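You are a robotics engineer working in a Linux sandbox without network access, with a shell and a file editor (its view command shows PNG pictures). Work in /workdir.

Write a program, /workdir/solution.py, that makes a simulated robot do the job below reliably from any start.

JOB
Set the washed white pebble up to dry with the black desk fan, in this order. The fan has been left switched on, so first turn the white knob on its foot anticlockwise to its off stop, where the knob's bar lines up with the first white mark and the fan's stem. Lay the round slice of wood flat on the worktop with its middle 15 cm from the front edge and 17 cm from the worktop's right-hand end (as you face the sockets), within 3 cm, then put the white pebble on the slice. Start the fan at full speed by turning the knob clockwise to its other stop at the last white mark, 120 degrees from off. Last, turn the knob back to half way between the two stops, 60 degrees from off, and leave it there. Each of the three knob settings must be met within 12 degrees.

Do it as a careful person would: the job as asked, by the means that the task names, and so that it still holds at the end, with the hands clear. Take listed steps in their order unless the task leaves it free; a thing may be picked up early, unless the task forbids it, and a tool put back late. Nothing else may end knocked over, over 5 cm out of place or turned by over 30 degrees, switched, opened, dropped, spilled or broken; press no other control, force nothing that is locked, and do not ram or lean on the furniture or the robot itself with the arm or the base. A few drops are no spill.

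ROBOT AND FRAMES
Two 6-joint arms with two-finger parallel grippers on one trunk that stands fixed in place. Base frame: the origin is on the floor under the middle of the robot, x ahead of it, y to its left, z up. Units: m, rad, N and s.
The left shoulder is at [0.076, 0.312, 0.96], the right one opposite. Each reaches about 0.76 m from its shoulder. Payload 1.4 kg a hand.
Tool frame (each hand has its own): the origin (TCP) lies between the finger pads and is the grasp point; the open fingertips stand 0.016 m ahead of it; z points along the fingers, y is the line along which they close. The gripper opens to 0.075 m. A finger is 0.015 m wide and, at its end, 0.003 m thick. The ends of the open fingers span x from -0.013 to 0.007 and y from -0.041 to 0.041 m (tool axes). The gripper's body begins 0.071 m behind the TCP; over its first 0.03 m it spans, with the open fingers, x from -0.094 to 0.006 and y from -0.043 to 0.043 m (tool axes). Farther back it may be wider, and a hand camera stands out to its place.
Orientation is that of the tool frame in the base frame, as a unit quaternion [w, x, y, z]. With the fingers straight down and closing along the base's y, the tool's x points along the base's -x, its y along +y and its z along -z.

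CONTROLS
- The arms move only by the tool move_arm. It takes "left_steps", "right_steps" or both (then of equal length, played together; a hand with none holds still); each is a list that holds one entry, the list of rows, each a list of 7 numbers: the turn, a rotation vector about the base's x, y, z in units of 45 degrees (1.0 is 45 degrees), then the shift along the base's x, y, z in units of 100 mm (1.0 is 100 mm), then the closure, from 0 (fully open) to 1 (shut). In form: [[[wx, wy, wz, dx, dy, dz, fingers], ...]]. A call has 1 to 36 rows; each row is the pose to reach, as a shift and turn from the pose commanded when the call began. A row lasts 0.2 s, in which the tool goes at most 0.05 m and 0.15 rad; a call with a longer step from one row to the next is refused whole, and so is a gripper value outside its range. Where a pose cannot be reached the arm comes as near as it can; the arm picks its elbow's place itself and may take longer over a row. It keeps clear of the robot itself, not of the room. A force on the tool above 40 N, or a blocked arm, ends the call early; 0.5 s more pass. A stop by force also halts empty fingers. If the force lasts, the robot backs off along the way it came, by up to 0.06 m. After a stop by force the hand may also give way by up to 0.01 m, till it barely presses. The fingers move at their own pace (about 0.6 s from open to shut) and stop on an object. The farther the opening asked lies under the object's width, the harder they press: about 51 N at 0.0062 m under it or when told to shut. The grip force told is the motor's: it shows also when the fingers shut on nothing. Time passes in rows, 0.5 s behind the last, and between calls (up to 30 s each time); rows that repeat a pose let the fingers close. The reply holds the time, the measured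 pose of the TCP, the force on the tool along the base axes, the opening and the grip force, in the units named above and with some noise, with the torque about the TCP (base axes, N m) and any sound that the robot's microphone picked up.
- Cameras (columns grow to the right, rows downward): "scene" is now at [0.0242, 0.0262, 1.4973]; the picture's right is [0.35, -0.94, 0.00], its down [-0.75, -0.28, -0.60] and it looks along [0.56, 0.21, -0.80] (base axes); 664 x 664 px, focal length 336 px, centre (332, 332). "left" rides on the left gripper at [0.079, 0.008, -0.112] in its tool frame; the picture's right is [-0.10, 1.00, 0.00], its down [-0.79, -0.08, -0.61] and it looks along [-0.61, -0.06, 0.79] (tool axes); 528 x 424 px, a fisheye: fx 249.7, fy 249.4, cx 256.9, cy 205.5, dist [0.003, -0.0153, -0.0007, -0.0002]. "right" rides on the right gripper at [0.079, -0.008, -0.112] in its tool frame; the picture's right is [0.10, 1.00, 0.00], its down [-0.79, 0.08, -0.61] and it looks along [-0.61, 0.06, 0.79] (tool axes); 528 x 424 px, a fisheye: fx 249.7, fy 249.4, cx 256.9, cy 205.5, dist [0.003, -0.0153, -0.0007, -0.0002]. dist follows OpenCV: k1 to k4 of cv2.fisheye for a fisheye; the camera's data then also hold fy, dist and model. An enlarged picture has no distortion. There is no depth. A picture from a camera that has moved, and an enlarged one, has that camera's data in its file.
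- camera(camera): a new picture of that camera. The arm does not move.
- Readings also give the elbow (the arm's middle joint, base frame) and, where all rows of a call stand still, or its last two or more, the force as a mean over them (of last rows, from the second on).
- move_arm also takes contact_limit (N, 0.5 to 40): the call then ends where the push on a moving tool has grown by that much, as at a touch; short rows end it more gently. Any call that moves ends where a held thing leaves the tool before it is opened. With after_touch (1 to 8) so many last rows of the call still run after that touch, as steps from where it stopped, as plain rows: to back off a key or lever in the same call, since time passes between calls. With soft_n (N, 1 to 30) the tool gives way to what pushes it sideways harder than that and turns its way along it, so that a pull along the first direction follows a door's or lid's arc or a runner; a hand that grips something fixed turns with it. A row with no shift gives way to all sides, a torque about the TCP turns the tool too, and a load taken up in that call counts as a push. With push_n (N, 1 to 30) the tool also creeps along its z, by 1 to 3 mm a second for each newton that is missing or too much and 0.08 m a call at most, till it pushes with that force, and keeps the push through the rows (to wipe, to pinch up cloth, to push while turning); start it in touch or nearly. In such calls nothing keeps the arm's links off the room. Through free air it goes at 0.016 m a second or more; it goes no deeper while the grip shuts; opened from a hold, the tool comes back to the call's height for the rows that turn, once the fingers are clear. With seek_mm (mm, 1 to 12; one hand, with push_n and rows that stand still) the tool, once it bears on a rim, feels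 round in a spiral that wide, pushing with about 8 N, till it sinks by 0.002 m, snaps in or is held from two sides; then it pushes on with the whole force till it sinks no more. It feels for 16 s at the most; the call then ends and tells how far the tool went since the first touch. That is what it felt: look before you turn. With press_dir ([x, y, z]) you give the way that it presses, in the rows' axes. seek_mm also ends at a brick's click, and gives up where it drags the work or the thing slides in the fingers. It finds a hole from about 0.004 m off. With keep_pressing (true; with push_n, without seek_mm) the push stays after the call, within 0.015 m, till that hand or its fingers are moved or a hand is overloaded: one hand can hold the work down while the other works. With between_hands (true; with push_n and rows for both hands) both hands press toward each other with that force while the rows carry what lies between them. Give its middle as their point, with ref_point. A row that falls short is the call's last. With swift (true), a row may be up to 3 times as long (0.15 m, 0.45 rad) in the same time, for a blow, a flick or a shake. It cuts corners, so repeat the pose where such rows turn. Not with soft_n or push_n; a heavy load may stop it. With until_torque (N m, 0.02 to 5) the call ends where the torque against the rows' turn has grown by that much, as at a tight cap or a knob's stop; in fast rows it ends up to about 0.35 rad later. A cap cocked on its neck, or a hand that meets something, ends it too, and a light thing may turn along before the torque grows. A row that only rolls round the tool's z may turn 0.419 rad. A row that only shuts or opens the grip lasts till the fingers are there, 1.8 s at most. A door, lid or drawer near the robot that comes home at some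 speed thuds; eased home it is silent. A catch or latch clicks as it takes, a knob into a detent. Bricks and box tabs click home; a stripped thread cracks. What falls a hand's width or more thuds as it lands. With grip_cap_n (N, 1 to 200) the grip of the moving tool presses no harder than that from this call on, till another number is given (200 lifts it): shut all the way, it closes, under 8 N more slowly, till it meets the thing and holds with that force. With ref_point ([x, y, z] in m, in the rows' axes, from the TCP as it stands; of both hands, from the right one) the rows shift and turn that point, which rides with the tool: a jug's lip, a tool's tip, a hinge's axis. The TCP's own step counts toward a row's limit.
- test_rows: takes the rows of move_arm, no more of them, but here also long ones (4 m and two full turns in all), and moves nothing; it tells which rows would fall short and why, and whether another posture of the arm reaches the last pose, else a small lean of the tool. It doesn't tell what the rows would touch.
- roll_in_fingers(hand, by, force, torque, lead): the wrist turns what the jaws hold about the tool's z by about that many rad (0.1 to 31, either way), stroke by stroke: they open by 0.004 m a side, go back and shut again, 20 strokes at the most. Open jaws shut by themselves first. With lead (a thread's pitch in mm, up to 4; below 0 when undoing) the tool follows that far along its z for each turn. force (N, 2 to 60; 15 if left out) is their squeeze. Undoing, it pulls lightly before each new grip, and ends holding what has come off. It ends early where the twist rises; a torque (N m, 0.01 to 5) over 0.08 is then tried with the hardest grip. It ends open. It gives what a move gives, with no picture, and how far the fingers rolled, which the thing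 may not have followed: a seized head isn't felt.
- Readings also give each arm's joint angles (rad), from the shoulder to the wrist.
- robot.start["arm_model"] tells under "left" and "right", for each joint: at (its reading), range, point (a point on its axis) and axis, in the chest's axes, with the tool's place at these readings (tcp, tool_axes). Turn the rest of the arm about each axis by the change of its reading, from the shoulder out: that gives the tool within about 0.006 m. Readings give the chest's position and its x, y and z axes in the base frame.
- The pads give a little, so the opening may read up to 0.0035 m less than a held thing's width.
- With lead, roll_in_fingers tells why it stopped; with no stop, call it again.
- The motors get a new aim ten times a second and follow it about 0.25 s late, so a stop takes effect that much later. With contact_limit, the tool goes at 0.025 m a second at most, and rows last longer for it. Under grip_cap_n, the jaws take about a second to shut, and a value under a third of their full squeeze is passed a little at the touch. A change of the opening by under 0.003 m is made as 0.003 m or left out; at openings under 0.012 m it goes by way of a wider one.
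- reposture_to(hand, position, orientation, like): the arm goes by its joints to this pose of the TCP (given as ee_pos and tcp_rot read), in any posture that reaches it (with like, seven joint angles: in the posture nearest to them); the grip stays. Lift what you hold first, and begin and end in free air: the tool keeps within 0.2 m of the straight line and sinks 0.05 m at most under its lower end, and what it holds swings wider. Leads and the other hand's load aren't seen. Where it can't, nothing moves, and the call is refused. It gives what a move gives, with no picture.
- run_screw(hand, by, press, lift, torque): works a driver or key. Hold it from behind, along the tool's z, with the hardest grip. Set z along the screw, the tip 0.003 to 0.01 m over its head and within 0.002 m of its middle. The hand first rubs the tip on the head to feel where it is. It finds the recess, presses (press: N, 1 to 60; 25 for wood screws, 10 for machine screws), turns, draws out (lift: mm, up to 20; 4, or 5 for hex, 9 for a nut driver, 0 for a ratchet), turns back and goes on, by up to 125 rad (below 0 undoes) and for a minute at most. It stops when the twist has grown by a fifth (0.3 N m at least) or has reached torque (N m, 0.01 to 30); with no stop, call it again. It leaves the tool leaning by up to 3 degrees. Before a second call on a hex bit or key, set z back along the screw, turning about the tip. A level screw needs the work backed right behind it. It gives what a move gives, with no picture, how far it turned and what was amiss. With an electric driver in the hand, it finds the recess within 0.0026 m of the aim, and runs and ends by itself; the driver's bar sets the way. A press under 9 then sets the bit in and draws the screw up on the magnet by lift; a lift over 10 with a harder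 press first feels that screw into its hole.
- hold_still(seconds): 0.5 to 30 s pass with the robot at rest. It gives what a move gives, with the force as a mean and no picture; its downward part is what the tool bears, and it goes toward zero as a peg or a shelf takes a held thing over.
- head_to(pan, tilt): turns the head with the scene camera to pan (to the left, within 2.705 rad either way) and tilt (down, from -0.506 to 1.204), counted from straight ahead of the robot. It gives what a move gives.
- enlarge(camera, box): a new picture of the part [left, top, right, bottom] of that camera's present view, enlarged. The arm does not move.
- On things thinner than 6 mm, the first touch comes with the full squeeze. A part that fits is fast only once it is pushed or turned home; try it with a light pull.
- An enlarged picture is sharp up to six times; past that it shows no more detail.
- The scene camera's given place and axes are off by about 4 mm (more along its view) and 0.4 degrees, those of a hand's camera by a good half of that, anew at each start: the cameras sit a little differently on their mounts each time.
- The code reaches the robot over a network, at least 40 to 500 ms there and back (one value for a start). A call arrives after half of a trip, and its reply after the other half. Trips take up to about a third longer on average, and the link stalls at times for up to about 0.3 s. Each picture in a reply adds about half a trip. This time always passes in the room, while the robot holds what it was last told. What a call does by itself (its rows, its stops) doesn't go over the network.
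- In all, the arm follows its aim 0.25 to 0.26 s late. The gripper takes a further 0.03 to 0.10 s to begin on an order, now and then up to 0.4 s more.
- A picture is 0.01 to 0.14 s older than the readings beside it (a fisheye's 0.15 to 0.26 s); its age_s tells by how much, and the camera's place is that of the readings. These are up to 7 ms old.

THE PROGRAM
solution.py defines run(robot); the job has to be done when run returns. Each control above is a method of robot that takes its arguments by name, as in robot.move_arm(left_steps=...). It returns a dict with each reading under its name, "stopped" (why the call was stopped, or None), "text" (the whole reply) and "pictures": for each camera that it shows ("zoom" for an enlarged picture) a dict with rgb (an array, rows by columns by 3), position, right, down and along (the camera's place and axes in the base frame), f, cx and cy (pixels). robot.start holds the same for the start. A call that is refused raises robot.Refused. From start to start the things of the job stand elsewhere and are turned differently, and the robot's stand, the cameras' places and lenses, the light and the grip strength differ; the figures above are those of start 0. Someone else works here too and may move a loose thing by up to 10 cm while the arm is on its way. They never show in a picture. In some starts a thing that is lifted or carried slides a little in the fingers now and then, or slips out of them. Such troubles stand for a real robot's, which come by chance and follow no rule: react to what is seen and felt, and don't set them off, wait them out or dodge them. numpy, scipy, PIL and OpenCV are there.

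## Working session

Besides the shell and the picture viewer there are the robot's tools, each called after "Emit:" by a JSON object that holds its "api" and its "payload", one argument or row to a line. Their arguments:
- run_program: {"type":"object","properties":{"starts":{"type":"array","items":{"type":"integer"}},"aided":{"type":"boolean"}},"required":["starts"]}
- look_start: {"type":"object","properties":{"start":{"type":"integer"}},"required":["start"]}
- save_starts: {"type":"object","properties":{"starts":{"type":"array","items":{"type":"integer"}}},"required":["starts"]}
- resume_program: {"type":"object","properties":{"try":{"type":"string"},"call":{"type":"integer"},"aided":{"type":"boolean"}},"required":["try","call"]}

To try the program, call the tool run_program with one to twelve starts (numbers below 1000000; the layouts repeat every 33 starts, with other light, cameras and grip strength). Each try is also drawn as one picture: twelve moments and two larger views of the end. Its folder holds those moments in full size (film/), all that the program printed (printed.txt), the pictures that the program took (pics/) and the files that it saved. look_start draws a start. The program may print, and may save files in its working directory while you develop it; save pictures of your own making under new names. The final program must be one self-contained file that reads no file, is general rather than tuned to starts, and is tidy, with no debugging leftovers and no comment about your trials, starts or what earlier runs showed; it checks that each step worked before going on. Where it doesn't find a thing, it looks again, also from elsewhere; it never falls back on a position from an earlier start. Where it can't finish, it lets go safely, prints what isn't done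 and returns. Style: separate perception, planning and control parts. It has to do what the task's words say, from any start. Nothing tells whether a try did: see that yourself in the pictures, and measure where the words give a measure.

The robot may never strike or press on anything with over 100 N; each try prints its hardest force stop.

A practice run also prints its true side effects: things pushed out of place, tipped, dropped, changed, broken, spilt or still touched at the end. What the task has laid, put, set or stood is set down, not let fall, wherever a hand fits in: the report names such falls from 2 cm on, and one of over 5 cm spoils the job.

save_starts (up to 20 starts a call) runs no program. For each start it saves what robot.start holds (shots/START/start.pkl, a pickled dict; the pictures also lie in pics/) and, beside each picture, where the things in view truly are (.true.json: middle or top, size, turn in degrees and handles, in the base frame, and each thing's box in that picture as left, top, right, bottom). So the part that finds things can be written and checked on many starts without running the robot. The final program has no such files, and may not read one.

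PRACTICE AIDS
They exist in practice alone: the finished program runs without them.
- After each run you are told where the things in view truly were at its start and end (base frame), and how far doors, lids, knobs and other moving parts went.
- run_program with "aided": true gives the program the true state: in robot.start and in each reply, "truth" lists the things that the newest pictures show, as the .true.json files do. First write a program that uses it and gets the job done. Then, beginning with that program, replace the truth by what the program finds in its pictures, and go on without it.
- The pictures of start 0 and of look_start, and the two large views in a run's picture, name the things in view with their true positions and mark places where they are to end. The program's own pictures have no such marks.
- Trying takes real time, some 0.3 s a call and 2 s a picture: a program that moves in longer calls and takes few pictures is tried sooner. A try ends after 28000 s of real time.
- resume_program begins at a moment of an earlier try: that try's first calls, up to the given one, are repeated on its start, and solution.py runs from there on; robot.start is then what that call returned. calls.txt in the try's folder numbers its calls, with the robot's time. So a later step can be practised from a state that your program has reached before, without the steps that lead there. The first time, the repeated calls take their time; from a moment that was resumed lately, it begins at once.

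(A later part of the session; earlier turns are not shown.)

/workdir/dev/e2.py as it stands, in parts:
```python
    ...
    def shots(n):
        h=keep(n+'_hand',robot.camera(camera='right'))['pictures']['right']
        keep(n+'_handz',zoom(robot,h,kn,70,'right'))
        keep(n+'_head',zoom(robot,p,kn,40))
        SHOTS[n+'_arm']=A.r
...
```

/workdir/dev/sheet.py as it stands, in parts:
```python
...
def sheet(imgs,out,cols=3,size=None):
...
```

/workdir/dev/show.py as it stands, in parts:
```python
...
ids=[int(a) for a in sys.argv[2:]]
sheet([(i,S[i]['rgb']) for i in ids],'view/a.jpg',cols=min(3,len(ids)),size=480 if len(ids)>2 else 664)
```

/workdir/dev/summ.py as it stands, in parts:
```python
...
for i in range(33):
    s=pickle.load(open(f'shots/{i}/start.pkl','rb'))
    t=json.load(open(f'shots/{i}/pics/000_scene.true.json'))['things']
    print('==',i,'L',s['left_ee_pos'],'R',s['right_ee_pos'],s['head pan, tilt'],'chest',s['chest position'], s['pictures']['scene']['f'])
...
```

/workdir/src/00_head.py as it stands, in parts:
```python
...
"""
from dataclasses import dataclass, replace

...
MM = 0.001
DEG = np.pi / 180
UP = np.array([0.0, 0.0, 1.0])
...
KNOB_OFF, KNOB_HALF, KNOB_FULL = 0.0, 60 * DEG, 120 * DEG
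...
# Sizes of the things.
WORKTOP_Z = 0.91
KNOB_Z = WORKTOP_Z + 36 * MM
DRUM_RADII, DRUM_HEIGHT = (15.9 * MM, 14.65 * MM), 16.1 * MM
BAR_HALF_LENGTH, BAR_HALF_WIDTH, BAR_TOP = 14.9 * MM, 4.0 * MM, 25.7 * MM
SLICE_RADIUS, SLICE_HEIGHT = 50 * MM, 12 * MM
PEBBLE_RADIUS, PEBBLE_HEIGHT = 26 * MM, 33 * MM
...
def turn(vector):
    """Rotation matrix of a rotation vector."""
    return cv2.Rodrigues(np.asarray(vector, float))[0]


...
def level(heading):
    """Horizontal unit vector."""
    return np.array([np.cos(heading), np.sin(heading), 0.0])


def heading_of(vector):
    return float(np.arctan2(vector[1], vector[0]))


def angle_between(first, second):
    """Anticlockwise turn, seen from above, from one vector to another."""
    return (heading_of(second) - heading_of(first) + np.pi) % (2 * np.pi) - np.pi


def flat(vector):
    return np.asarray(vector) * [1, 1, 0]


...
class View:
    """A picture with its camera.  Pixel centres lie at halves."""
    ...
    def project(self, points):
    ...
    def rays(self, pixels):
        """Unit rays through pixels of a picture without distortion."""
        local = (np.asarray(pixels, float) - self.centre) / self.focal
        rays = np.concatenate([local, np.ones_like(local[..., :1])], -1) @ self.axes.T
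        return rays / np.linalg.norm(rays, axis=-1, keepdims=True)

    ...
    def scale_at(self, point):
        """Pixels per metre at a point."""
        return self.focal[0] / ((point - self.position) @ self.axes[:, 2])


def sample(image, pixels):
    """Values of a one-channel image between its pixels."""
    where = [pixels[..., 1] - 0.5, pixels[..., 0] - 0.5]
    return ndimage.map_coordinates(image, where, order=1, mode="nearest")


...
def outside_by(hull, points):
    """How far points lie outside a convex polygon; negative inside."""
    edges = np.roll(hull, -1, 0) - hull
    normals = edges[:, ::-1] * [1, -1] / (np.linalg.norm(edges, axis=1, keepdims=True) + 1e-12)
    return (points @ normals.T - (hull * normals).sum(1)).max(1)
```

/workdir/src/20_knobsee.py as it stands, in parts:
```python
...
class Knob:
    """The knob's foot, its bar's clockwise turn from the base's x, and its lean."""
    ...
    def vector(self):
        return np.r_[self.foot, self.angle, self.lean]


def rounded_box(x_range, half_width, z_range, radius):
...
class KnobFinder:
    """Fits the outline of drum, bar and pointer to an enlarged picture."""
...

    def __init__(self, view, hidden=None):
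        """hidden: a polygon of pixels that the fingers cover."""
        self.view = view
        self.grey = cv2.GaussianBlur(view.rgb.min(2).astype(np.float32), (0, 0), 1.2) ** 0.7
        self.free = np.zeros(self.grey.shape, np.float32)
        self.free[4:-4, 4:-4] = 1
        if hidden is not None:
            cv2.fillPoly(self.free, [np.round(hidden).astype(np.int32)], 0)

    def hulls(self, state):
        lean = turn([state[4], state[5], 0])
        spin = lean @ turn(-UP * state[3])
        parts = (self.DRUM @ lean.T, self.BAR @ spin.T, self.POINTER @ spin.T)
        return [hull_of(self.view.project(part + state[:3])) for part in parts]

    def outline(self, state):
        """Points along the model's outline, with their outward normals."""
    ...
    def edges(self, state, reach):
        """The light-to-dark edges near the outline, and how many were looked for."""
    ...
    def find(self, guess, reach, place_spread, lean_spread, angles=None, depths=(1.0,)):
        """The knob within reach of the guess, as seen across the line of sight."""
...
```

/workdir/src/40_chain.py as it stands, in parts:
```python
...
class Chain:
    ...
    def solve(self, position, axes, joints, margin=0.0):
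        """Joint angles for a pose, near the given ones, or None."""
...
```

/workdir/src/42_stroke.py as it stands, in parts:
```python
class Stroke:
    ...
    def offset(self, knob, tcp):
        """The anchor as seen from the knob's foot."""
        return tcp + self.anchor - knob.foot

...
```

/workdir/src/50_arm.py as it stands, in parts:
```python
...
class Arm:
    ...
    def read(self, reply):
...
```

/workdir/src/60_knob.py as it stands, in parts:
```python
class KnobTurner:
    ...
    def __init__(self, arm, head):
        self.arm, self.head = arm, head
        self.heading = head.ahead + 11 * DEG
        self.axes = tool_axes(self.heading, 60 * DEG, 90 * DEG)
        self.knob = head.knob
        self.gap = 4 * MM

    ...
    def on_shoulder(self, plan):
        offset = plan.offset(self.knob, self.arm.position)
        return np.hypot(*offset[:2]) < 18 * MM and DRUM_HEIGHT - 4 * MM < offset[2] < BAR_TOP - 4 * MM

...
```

```bash
cd /workdir && cat > dev/base.py <<'EOF'
import pickle,glob,sys,re,json,time
sys.path.insert(0,'/workdir')
exec(''.join(open(f).read() for f in sorted(glob.glob('/workdir/src/*.py'))))
from dev.sheet import sheet
np.set_printoptions(precision=1,suppress=True,linewidth=200)
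def truth(p): return {t['name']:t for t in p['truth']} if p.get('truth') else {}
def headknob(pattern='runs/01[1-9]*'):
    out=[]
    for d in sorted(glob.glob(pattern)):
        last=None
        for i,p in enumerate(pickle.load(open(d+'/shots.pkl','rb'))):
            if p['cam']=='scene' and p['f']>2000 and 'desk fan speed dial' in truth(p):
                t=truth(p)['desk fan speed dial']
                if last is None or abs(last-t['now'])>3: out.append((d[5:],i,p,t))
                last=t['now']
    return out
EOF
cat > dev/t1.py <<'EOF'
exec(open('dev/base.py').read())
D=headknob('runs/014*'); ims=[]
for n,i,p,t in D:
    if n.endswith('18'): continue
    v=View(p); F=KnobFinder(v); k=F.find(Knob(np.array(t['pivot']),0.,np.zeros(2)),15*MM,[10*MM,10*MM,0.5*MM],0.5*DEG)
    c=v.project(k.foot+UP*0.012).astype(int); h=int(v.scale_at(k.foot)*0.034)
    im=cv2.resize(p['rgb'],None,fx=3,fy=3,interpolation=cv2.INTER_CUBIC)
    for q in F.outline(k.vector())[0]: cv2.circle(im,tuple((q*3).astype(int)),1,(255,0,0),-1)
    ims.append((f"{t['now']:.0f} {k.angle/DEG:.0f} {k.support:.2f}",im[(c[1]-h)*3:(c[1]+h)*3,(c[0]-h)*3:(c[0]+h)*3]))
    print(n,p['f'],v.scale_at(k.foot))
sheet(ims[:3]+ims[4:5]+ims[7:9]+ims[-3:],'view/a.jpg',cols=3,size=480)
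EOF
python dev/t1.py | uniq -w 12
```

```text
014_start1 3628.5 4115.569071953523
014_start3 3479.1 4136.840060634046
```

View /workdir/view/a.jpg

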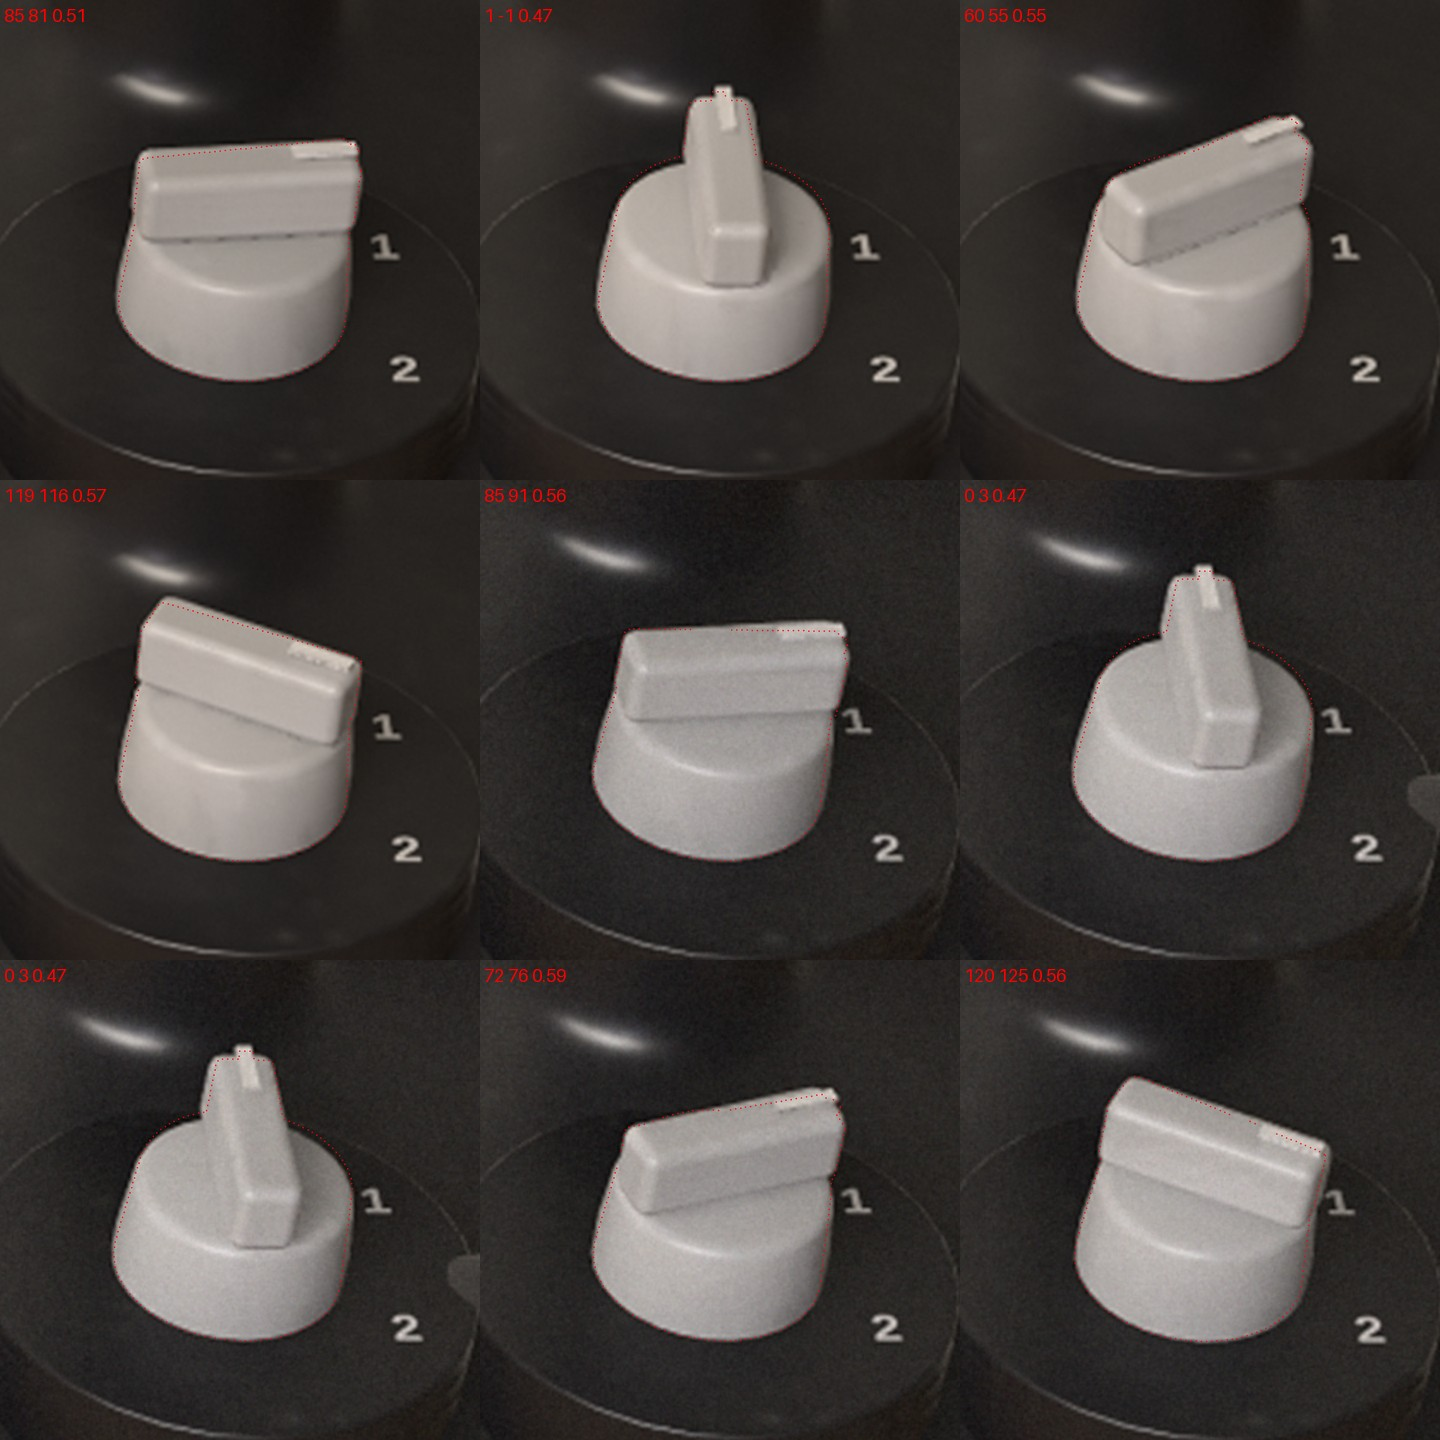

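```bash
cd /workdir && cat > dev/t2.py <<'EOF'
exec(open('dev/base.py').read())
D=headknob('runs/01[2-4]*')
RING=KnobFinder.RING
def setdims(d):
    r0,r1,h,ro,L,W,T,rb,p0,p1,pw,ph=np.array(d)*MM
    KnobFinder.DRUM=np.vstack([RING*r0,RING*r1+UP*(h-ro),RING*(r1-0.3*ro)+UP*(h-0.3*ro),RING*(r1-ro)+UP*h])
    KnobFinder.BAR=rounded_box((-L,L),W,(h,T),rb); KnobFinder.POINTER=rounded_box((p0,p1),pw,(T,ph),0.1*MM)
d0=np.array([15.9,14.65,16.1,1.2,14.9,4.0,25.7,0.8,7.5,15.0,0.9,26.6])
setdims(d0)
items=[]
for n,i,p,t in D[::2]:
    v=View(p); F=KnobFinder(v); k=F.find(Knob(np.array(t['pivot']),0.,np.zeros(2)),15*MM,[40*MM]*3,0.3*DEG)
    items.append([F,k.foot,t['now']*DEG]); print(round(k.angle/DEG-t['now'],1),round(k.support,2),end=' | ')
# hand pictures with nothing in the way
for d in sorted(glob.glob('runs/01[2-4]*')):
    S=pickle.load(open(d+'/shots.pkl','rb')); p=[q for q in S if q['cam']=='right'][3]; t=truth(p)['desk fan speed dial']
print()
d=d0.copy()
for it in range(3):
    P=[F.edges(np.r_[f,a,0,0],3)[0] for F,f,a in items]
    def res(x):
        setdims(np.r_[15.9,x[:11]]); out=[]
        for j,(F,f,a) in enumerate(items):
            s=np.r_[f+x[11+3*j:14+3*j]*MM,a,0,0]; out.append(np.min([outside_by(h,P[j]) for h in F.hulls(s)],0))
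        return np.r_[np.concatenate(out),(x[:11]-d0[1:])*1.0]
    r=least_squares(res,np.r_[d[1:],np.zeros(3*len(items))],loss='cauchy',f_scale=0.6,max_nfev=8,diff_step=None); d[1:]=r.x[:11]; setdims(d)
    for j,itx in enumerate(items): itx[1]=itx[1]+r.x[11+3*j:14+3*j]*MM
    print(np.round(d,2).tolist(),np.median(np.abs(r.fun)))
for n,i,p,t in D:
    v=View(p); F=KnobFinder(v); k=F.find(Knob(np.array(t['pivot']),0.,np.zeros(2)),15*MM,[40*MM]*3,0.3*DEG)
    print(round(t['now']),round(k.angle/DEG-t['now'],1),round(k.support,2),end=' | ')
EOF
time python dev/t2.py
```

```text
-0.0 0.85 | 0.2 0.73 | 0.2 0.8 | -0.3 0.84 | -0.6 0.63 | -0.8 0.68 | -0.0 0.66 | -0.7 0.69 | -0.3 0.69 | -0.1 0.66 | -1.1 0.62 | 0.3 0.84 | 0.5 0.85 | 0.8 0.85 | -0.3 0.62 | 0.1 0.83 | 0.7 0.88 | 0.2 0.87 | -0.3 0.78 | 
[15.9, 15.2, 16.08, 3.81, 14.98, 4.43, 26.0, 1.69, 7.5, 14.47, 1.03, 26.88] 0.21720169766877007
[15.9, 15.18, 14.86, 2.57, 14.96, 4.42, 25.99, 1.73, 7.5, 14.36, 0.98, 26.93] 0.2232308081983092
[15.9, 15.15, 14.71, 2.32, 14.95, 4.42, 25.96, 1.7, 7.5, 14.36, 0.99, 26.9] 0.22523344412098822
85 0.1 0.97 | 1 0.5 0.97 | 48 -0.3 0.95 | 80 0.2 0.96 | 120 0.0 0.96 | 77 0.1 0.96 | 60 0.1 0.95 | 85 0.6 0.95 | 0 0.3 0.97 | 85 0.3 0.93 | 0 0.0 0.96 | 85 0.6 0.95 | 0 0.2 0.97 | 85 0.3 0.94 | 0 -0.1 0.96 | 85 0.5 0.96 | 0 0.0 0.97 | 85 0.2 0.95 | 0 -0.1 0.95 | 85 0.6 0.95 | 1 0.3 0.97 | 60 0.1 0.95 | 78 0.5 0.95 | 119 0.3 0.96 | 82 0.6 0.95 | 60 0.1 0.95 | 85 0.8 0.96 | 76 0.6 0.94 | 0 0.2 0.93 | 12 0.7 0.95 | 60 0.2 0.95 | 120 0.6 0.93 | 83 0.7 0.94 | 60 0.3 0.96 | 85 0.4 0.96 | 0 -0.1 0.96 | 72 0.2 0.96 | 120 0.4 0.95 | 
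real	0m33.456s
user	0m34.110s
sys	0m1.394s
```

```bash
cd /workdir && python - <<'EOF'
p='/workdir/src/00_head.py'; s=open(p).read()
s=s.replace("DRUM_RADII, DRUM_HEIGHT = (15.9 * MM, 14.65 * MM), 16.1 * MM\n","DRUM_HEIGHT = 14.8 * MM\nDRUM_PROFILE = np.array([[15.9, 0], [15.15, 12.4], [14.45, 14.1], [12.8, 14.8]]) * MM\n")
s=s.replace("14.9 * MM, 4.0 * MM, 25.7 * MM","14.95 * MM, 4.4 * MM, 26.0 * MM")
open(p,'w').write(s)
p='/workdir/src/20_knobsee.py'; s=open(p).read()
a=s.index("    RING = "); b=s.index("    def __init__(self, view, hidden")
s=s[:a]+'''    DRUM = np.vstack([circle(40) * radius + UP * height for radius, height in DRUM_PROFILE])
    BAR = rounded_box((-BAR_HALF_LENGTH, BAR_HALF_LENGTH), BAR_HALF_WIDTH, (DRUM_HEIGHT, BAR_TOP), 1.7 * MM)
    POINTER = rounded_box((7.5 * MM, 14.4 * MM), 1.0 * MM, (BAR_TOP, 26.9 * MM), 0.1 * MM)

'''+s[b:]
open(p,'w').write(s)
p='/workdir/src/00_head.py'; s=open(p).read()
s=s.replace('''def heading_of(''','''def circle(count):
    """Horizontal unit vectors all the way round."""
    return np.array([level(a) for a in np.arange(count) * 2 * np.pi / count])


def heading_of(''')
open(p,'w').write(s)
p='/workdir/src/60_knob.py'; s=open(p).read()
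s=s.replace("DRUM_HEIGHT - 4 * MM < offset[2] < BAR_TOP - 4 * MM","DRUM_HEIGHT - 3 * MM < offset[2] < BAR_TOP - 4 * MM").replace("self.gap = 4 * MM","self.gap = 3.7 * MM")
open(p,'w').write(s)
EOF
cat > src/10_map.py <<'EOF'
# ---------------------------------------------------------------- perception

class TopView:
    """A picture laid flat on a level plane.  Rows go along x, columns along y."""

    def __init__(self, view, z, low, high, cell):
        self.cell = cell
        xs, ys = (np.arange(a, b, cell) for a, b in zip(low[:2], high[:2]))
        self.points = np.stack(np.meshgrid(xs, ys, [z], indexing="ij"), -1)[:, :, 0]
        pixels = view.project(self.points).astype(np.float32)
        self.inside = np.all((pixels > 1) & (pixels < view.size - 1), -1)
        blur = max(0.4 * cell * view.scale_at(self.points.mean((0, 1))), 0.3)
        smooth = cv2.GaussianBlur(view.rgb.astype(np.float32), (0, 0), blur)
        self.colour = np.log(cv2.remap(smooth, pixels - 0.5, None, cv2.INTER_LINEAR, None, cv2.BORDER_REPLICATE) + 8)
        self.light = self.colour.mean(2)

    def mean_over(self, image, inner, outer):
        """The mean of an image over a ring round each cell."""
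        steps = np.arange(-round(outer / self.cell), round(outer / self.cell) + 1) * self.cell
        radius = np.hypot(*np.meshgrid(steps, steps))
        ring = ((radius >= inner) & (radius <= outer)).astype(np.float32)
        return cv2.filter2D(image.astype(np.float32), -1, ring / ring.sum(), borderType=cv2.BORDER_REPLICATE)

    def peaks(self, score, count):
        """The places of the highest peaks of a score, with their heights."""
        score = np.where(self.inside, score, -np.inf)
        top = (score == ndimage.maximum_filter(score, round(0.04 / self.cell))) & self.inside
        order = np.argsort(-score[top])[:count]
        return list(zip(self.points[top][order], score[top][order]))


EOF
cat > dev/t3.py <<'EOF'
exec(open('dev/base.py').read())
ims=[]
for d in ['012_start0','014_start1','013_start2','014_start3','013_start4','014_start18']:
    p=pickle.load(open(f'runs/{d}/shots.pkl','rb'))[5]; T=truth(p); K=np.array(T['desk fan speed dial']['pivot']); v=View(p)
    m=TopView(v,0.91,K+[-0.48,-0.3,0],K+[0.1,0.42,0],0.0015)
    ims.append((d,(np.exp(m.colour)-8)[::-1,::-1].clip(0,255).astype(np.uint8)))
    def c(X,r=3):
        u,w=v.project(np.array(X)).astype(int); q=np.log(p['rgb'][w-r:w+r+1,u-r:u+r+1].reshape(-1,3).mean(0)+8); return np.array([q.mean(),q[0]-q[1],q[1]-q[2]])
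    W=c(K+[-0.2,0,-0.036],15)
    print(d,'wood',np.round(W,2).tolist(),*[f'{n} {np.round(c(X,r)-W,2).tolist()}' for n,X,r in (('face',K+[-0.365,0,-0.051],2),('cab',K+[-0.365,0,-0.09],3),('floor',K+[-0.35,-0.23,-0.036],3),('slice',T['wood plaque']['centre'],6),('pebble',T['white quartz pebble']['centre'],5))])
sheet(ims,'view/a.jpg',cols=3,size=480)
EOF
python dev/t3.py
```

```text
012_start0 wood [4.74, 0.2, 0.28] face [-0.15, 0.03, -0.03] cab [-0.76, -0.49, -0.09] floor [-1.17, -0.16, -0.23] slice [0.16, -0.01, 0.19] pebble [0.44, -0.12, -0.1]
014_start1 wood [4.61, 0.26, 0.32] face [-0.35, 0.03, -0.03] cab [-0.87, -0.48, -0.08] floor [-1.2, -0.06, -0.05] slice [0.27, -0.01, 0.22] pebble [0.53, -0.11, -0.05]
013_start2 wood [4.71, 0.25, 0.3] face [-0.17, 0.02, -0.02] cab [-0.72, -0.39, -0.05] floor [-1.13, -0.06, -0.05] slice [0.26, -0.02, 0.21] pebble [0.56, -0.11, -0.03]
014_start3 wood [4.63, 0.25, 0.29] face [-0.1, 0.02, -0.01] cab [-0.69, -0.49, -0.07] floor [nan, nan, nan] slice [0.36, -0.02, 0.2] pebble [0.65, -0.14, -0.08]
013_start4 wood [4.67, 0.19, 0.22] face [-0.14, -0.01, -0.02] cab [-0.52, -0.11, -0.03] floor [-1.24, -0.07, -0.05] slice [0.34, -0.02, 0.2] pebble [0.65, -0.14, -0.08]
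014_start18 wood [4.93, 0.17, 0.25] face [-0.28, 0.06, -0.02] cab [-0.75, -0.5, -0.08] floor [-0.1, -0.16, -0.16] slice [0.2, -0.0, 0.17] pebble [0.59, -0.15, -0.17]/workdir/dev/t3.py:8: RuntimeWarning: Mean of empty slice.
  u,w=v.project(np.array(X)).astype(int); q=np.log(p['rgb'][w-r:w+r+1,u-r:u+r+1].reshape(-1,3).mean(0)+8); return np.array([q.mean(),q[0]-q[1],q[1]-q[2]])
numpy/_core/_methods.py:136: RuntimeWarning: invalid value encountered in divide
  ret = um.true_divide(
```

View /workdir/view/a.jpg

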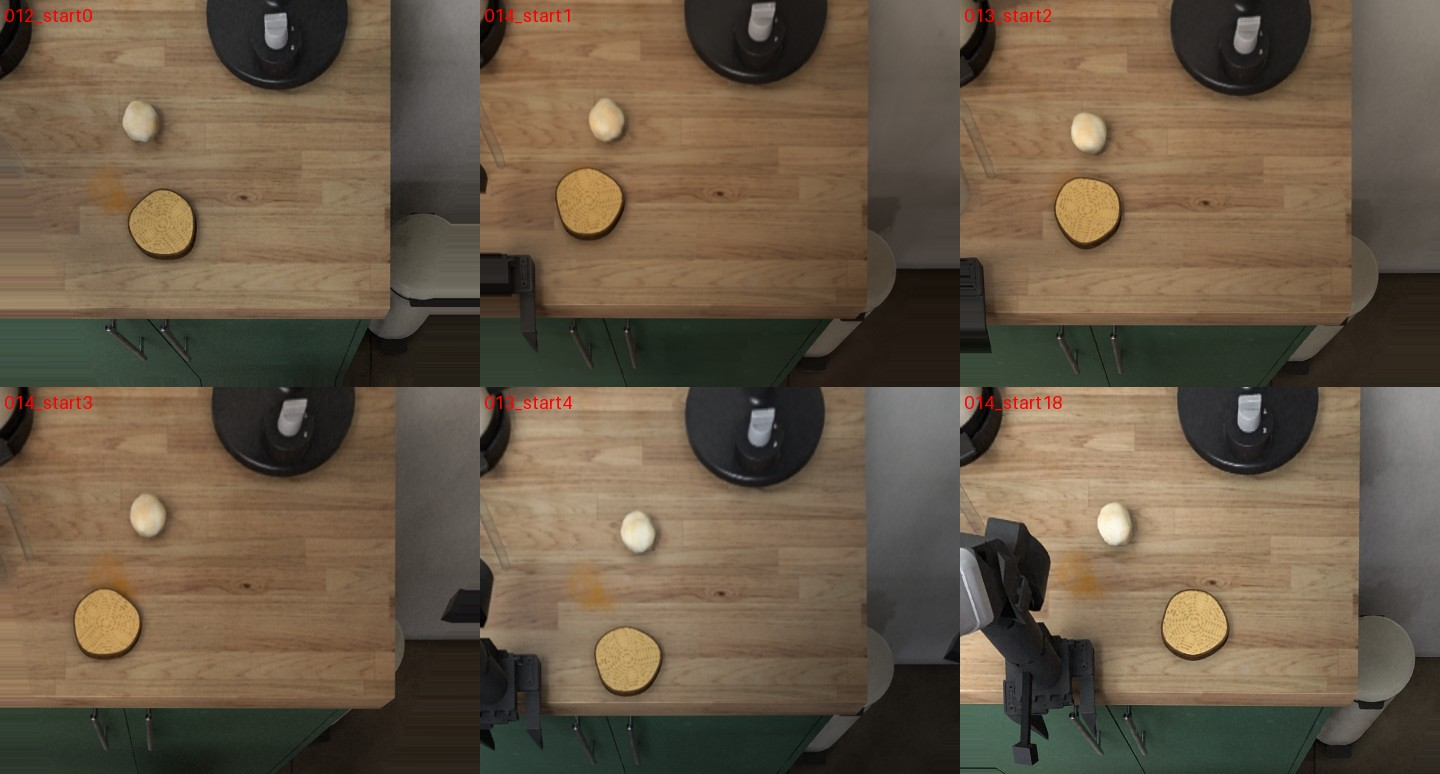

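```bash
cd /workdir && cat >> src/10_map.py <<'EOF'
def knob_spots(view):
    """Places of small white things on black, the likeliest first."""
    top = TopView(view, KNOB_Z + 12 * MM, (0.3, -0.6), (1.0, 0.6), 3 * MM)
    white = top.colour.min(2)
    around = ndimage.maximum_filter(white, 3)
    score = top.mean_over(white, 0, 11 * MM) - top.mean_over(around, 32 * MM, 50 * MM)
    return [point - UP * 12 * MM for point, height in top.peaks(score, 3) if height > 0.4]


def off_heading(view, knob):
    """Where the bar points when off, from the half and full marks beside it; or None."""
    top = TopView(view, knob.foot[2], knob.foot - 32 * MM, knob.foot + 32 * MM, 0.3 * MM)
    offsets = top.points - knob.foot
    dark, white = np.percentile(top.light, [30, 90])
    labels, count = ndimage.label(top.light > (dark + white) / 2)
    marks = []
    for label in range(1, count + 1):
        blob = offsets[labels == label]
        if 25 < len(blob) < 400 and 20 * MM < np.linalg.norm(blob.mean(0)) < 30 * MM:
            marks.append(blob.mean(0))
    for half, full in permutations(marks, 2):
        if abs(angle_between(full, half) - (KNOB_FULL - KNOB_HALF)) < 8 * DEG:
            return heading_of(turn(UP * KNOB_FULL) @ full + turn(UP * KNOB_HALF) @ half)
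    return None


def wood_edge(view, z, knob, outward, along, reach):
    """The straight edge where the worktop's wood ends: a point on it and its outward heading.

    It is looked for over a range of distances (reach) outward of the knob, and
    over a stretch (along) to the left of that direction.
    """
    top = TopView(view, z, knob - (0.6, 0.5, 0), knob + (0.1, 0.4, 0), 2 * MM)
    before_fan = np.linalg.norm(flat(top.points - knob) + (0.15, 0, 0), axis=-1) < 0.09
    change = top.colour - np.median(top.colour[before_fan], 0)
    unlike = (change.mean(2) / 0.6) ** 2 + (np.diff(change) ** 2 / (0.12 ** 2, 0.16 ** 2)).sum(2)
    wood = np.exp(-unlike) * top.inside
    steps, stretch = np.arange(*reach, top.cell), np.arange(*along, 4 * MM)
    best = (0.3, None)
    for heading in outward + np.arange(-15, 15.1, 0.5) * DEG:
        points = knob + steps[:, None, None] * level(heading) + stretch[:, None] * level(heading + 90 * DEG)
        cells = (points - top.points[0, 0])[..., 1::-1] / top.cell + 0.5
        seen = sample(top.inside.astype(np.float32), cells) > 0.99
        fall = -ndimage.gaussian_filter1d(sample(wood, cells), 1.5, axis=0, order=1) * 3.76
        score = (fall * ndimage.minimum_filter1d(seen, 11, axis=0)).mean(1)
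        if score.max() > best[0]:
            best = (score.max(), (knob + steps[score.argmax()] * level(heading), heading))
    return best[1]


@dataclass
class Worktop:
    """The front right corner of the top, and the heading from its front edge to the wall."""
    corner: np.ndarray
    heading: float

    def point(self, from_front, from_right):
        return self.corner + level(self.heading) * from_front + level(self.heading + 90 * DEG) * from_right


def find_worktop(view, knob):
    """The front is seen by the lower edge of the board, the end by its upper one."""
    front = wood_edge(view, WORKTOP_Z - WORKTOP_THICKNESS, knob, 180 * DEG, (-0.25, 0.08), (0.15, 0.55))
    end = wood_edge(view, WORKTOP_Z, knob, -90 * DEG, (-0.3, 0.0), (0.08, 0.4))
    if front is None or end is None or abs(front[1] - end[1] - 270 * DEG) > 5 * DEG:
        return None
    normals = np.array([level(front[1]), level(end[1]), UP])
    corner = np.linalg.solve(normals, [normals[0] @ front[0], normals[1] @ end[0], WORKTOP_Z])
    return Worktop(corner, (front[1] + end[1] - 90 * DEG) / 2)


def find_slice(view, low, high):
    """The middle of the slice's top: a yellow disc in a dark rim of bark; or None."""
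    top = TopView(view, WORKTOP_Z + SLICE_HEIGHT, low, high, 1.5 * MM)
    yellow = top.colour[..., 1] - top.colour[..., 2]
    bark = ndimage.grey_closing(top.light, 13) - top.light
    tinted = top.mean_over(yellow, 20 * MM, 40 * MM) - np.median(yellow[top.inside])
    ringed = top.mean_over(ndimage.maximum_filter(np.clip(bark, 0, 0.5), 5), 45 * MM, 53 * MM)
    radii, spokes = np.arange(32, 64, 0.5) * MM, circle(60)
    for centre, _ in top.peaks(np.clip(tinted, -0.1, 0.15) + ringed, 3):
        for _ in range(3):
            cells = (centre + radii[:, None, None] * spokes - top.points[0, 0])[..., 1::-1] / top.cell + 0.5
            dark = sample(bark, cells)
            onset = (dark > 0.6 * dark.max(0)).argmax(0)
            rim = (dark.max(0) > 0.2) & (onset > 0)
            if rim.sum() < 36:
                break
            radius = radii[onset[rim]]
            fit = least_squares(lambda x: x[2] + spokes[rim, :2] @ x[:2] - radius, [0, 0, SLICE_RADIUS],
                                loss="soft_l1", f_scale=3 * MM)
            centre = centre + [*fit.x[:2], 0]
        else:
            inside = np.linalg.norm(top.points - centre, axis=-1) < 40 * MM
            is_round = np.median(np.abs(fit.fun)) < 4 * MM and abs(fit.x[2] - SLICE_RADIUS) < 8 * MM
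            if is_round and np.percentile(yellow[inside], 75) > np.median(yellow[top.inside]) + 0.06:
                return centre
    return None


def find_pebble(view, low, high, knob):
    """The ray to the middle of the pebble: a white blob of its size, not the knob; or None."""
    top = TopView(view, WORKTOP_Z + PEBBLE_HEIGHT / 2, low, high, 1.5 * MM)
    blue = np.maximum(top.colour[..., 2], np.median(top.colour[top.inside][:, 2]))
    disc = cv2.getStructuringElement(cv2.MORPH_ELLIPSE, (55, 55))
    white = cv2.morphologyEx(blue, cv2.MORPH_TOPHAT, disc)
    score = top.mean_over(white, 0, 20 * MM) - top.mean_over(white, 38 * MM, 46 * MM)
    for centre, height in top.peaks(score, 4):
        labels, _ = ndimage.label(ndimage.binary_opening(white > 0.5 * height, iterations=3))
        label = labels.flat[np.linalg.norm(top.points - centre, axis=-1).argmin()]
        blob = top.points[labels == label]
        radius = np.sqrt(len(blob) / np.pi) * top.cell
        is_knob = np.linalg.norm(view.project(centre) - view.project(knob + UP * 12 * MM)) < 0.04 * view.scale_at(knob)
        if height > 0.18 and label and not is_knob and 0.7 < radius / PEBBLE_RADIUS < 1.4:
            return view.rays(view.project(blob.mean(0)))
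    return None


EOF
sed -i 's/^from dataclasses import dataclass, replace/from dataclasses import dataclass, replace\nfrom itertools import permutations/; s/^WORKTOP_Z = 0.91/WORKTOP_Z, WORKTOP_THICKNESS = 0.91, 30 * MM/' src/00_head.py
cat > dev/t4.py <<'EOF'
exec(open('dev/base.py').read())
items=[]
for i in range(33):
    s=pickle.load(open(f'shots/{i}/start.pkl','rb')); T={t['name']:t for t in json.load(open(f'shots/{i}/pics/000_scene.true.json'))['things']}
    items.append((i,s['pictures']['scene'],T))
for d in ['012_start0','014_start1','013_start2','014_start3','013_start4','014_start18']:
    p=pickle.load(open(f'runs/{d}/shots.pkl','rb'))[5]; items.append((d,p,truth(p)))
f=lambda a,b:'None' if a is None else str(np.round((a-b)[:2]/MM).astype(int))
for n,p,T in items:
    v=View(p); K=np.array(T['desk fan speed dial']['pivot']); t=time.time()
    ks=knob_spots(v); w=find_worktop(v,K); lo,hi=K+(-0.42,-0.22,0),K+(0.08,0.45,0)
    s=find_slice(v,lo,hi); r=find_pebble(v,lo,hi,K)
    pb=None if r is None else v.position+r*(0.9265-v.position[2])/r[2]
    print(n,'knob',f(ks[0],K) if ks else None,'top',w and (f(w.corner,K+(-0.365,-0.17,0)),round(w.heading/DEG,1)),'slice',f(s,T['wood plaque']['centre']) if 'wood plaque' in T else ('hid',s),'peb',f(pb,T['white quartz pebble']['centre']) if 'white quartz pebble' in T else ('hid',pb),round(time.time()-t,1))
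for n,i,p,t in headknob('runs/01[2-4]*'):
    if t['now']==85:
        v=View(p); k=KnobFinder(v).find(Knob(np.array(t['pivot']),0.,np.zeros(2)),15*MM,[40*MM]*3,0.3*DEG); h=off_heading(v,k); print(h and round(h/DEG,1),end=' ')
EOF
python dev/t4.py 2>&1 | sed 's/np.float64//'
```

```text
0 knob [6 1] top ('[-3  6]', (0.0)) slice [-1  3] peb [-1  8] 0.8
1 knob [22 10] top None slice [8 9] peb [12 12] 0.8
2 knob [-11   4] top None slice [-7 -2] peb [-5  1] 0.9
3 knob [-9  3] top ('[-3 -5]', (0.2)) slice [1 0] peb [3 2] 0.9
4 knob [-20   7] top ('[-13   5]', (0.5)) slice [-11   4] peb [-13   7] 0.8
5 knob [ 0 -3] top ('[-5 -2]', (0.0)) slice [-3 -2] peb [-1  2] 0.8
6 knob [16  1] top None slice [1 0] peb [7 3] 0.8
7 knob [ 1 -8] top None slice [-2 -5] peb [ 1 -1] 0.8
8 knob [13 -2] top None slice [ 2 -5] peb [ 2 -3] 0.8
9 knob [-2 -2] top None slice [-9  1] peb [-10   4] 0.7
10 knob [12 -3] top ('[-5 -8]', (0.0)) slice [-3 -5] peb [ 2 -2] 0.7
11 knob [1 4] top None slice [-6  1] peb [-4  4] 0.7
12 knob [-5  7] top None slice [6 3] peb [7 7] 0.7
13 knob [-306  600] top ('[-3  2]', (0.0)) slice [-1  0] peb [0 4] 0.7
14 knob [ 0 -6] top ('[-7  0]', (0.0)) slice [-7 -3] peb [-7  0] 0.6
15 knob [3 8] top ('[-1  0]', (0.5)) slice [-1  1] peb [0 4] 0.6
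16 knob [-12  -1] top ('[-10   0]', (-0.2)) slice [-5 -2] peb [-6  2] 0.6
17 knob [12  3] top ('[-1  0]', (0.0)) slice [2 1] peb [3 4] 0.7
18 knob [ 13 -15] top ('[  3 -10]', (0.0)) slice [  4 -11] peb [ 6 -9] 0.7
19 knob [12  2] top ('[ 1 -2]', (0.0)) slice [ 2 -2] peb [4 1] 0.7
20 knob [-11  -8] top None slice [  1 -10] peb [ 4 -6] 0.7
21 knob [16  1] top None slice [3 2] peb [9 9] 0.5
22 knob [1 1] top None slice [1 1] peb [4 3] 0.4
23 knob [-8  7] top ('[-3  4]', (0.0)) slice [-4  0] peb [-3  3] 0.5
24 knob [-9  5] top ('[-3  3]', (0.2)) slice [-3  1] peb [-3  4] 0.5
25 knob [ 6 -1] top ('[-7  1]', (0.2)) slice [-5  2] peb [-5  7] 0.5
26 knob [1 1] top None slice [-4 -2] peb [-6  0] 0.4
27 knob [-6 -6] top ('[ -5 -10]', (0.0)) slice [-2 -9] peb [ 0 -7] 0.5
28 knob [-6 -4] top ('[-5 -2]', (-0.2)) slice [-1 -6] peb [-1 -3] 0.5
29 knob [0 6] top ('[-1  1]', (0.2)) slice [0 2] peb [1 5] 0.4
30 knob [-9 -4] top ('[-7 -4]', (0.0)) slice [-8 -7] peb [-6 -4] 0.5
31 knob [18  3] top ('[1 4]', (0.0)) slice [3 5] peb [8 9] 0.4
32 knob [-3  1] top ('[-1  1]', (0.2)) slice [1 1] peb [2 5] 0.4
012_start0 knob [-6  4] top ('[-1  4]', (0.0)) slice [2 2] peb [2 6] 0.4
014_start1 knob [10 10] top ('[3 8]', (0.0)) slice [ 8 10] peb [11 12] 0.4
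013_start2 knob [-17   4] top ('[-7  2]', (0.0)) slice [-6 -2] peb [-5  0] 0.5
014_start3 knob [-6  0] top ('[-3 -4]', (0.0)) slice [0 0] peb [2 2] 0.5
013_start4 knob [-20   7] top ('[-13   9]', (0.2)) slice [-11   5] peb [-12   8] 0.5
014_start18 knob [-2 -9] top ('[-1 -7]', (-0.5)) slice [  5 -10] peb [ 6 -9] 0.5
-0.9 -0.9 -0.8 -0.8 -0.7 -0.9 -1.1 -0.9 -1.0 -0.9 
```

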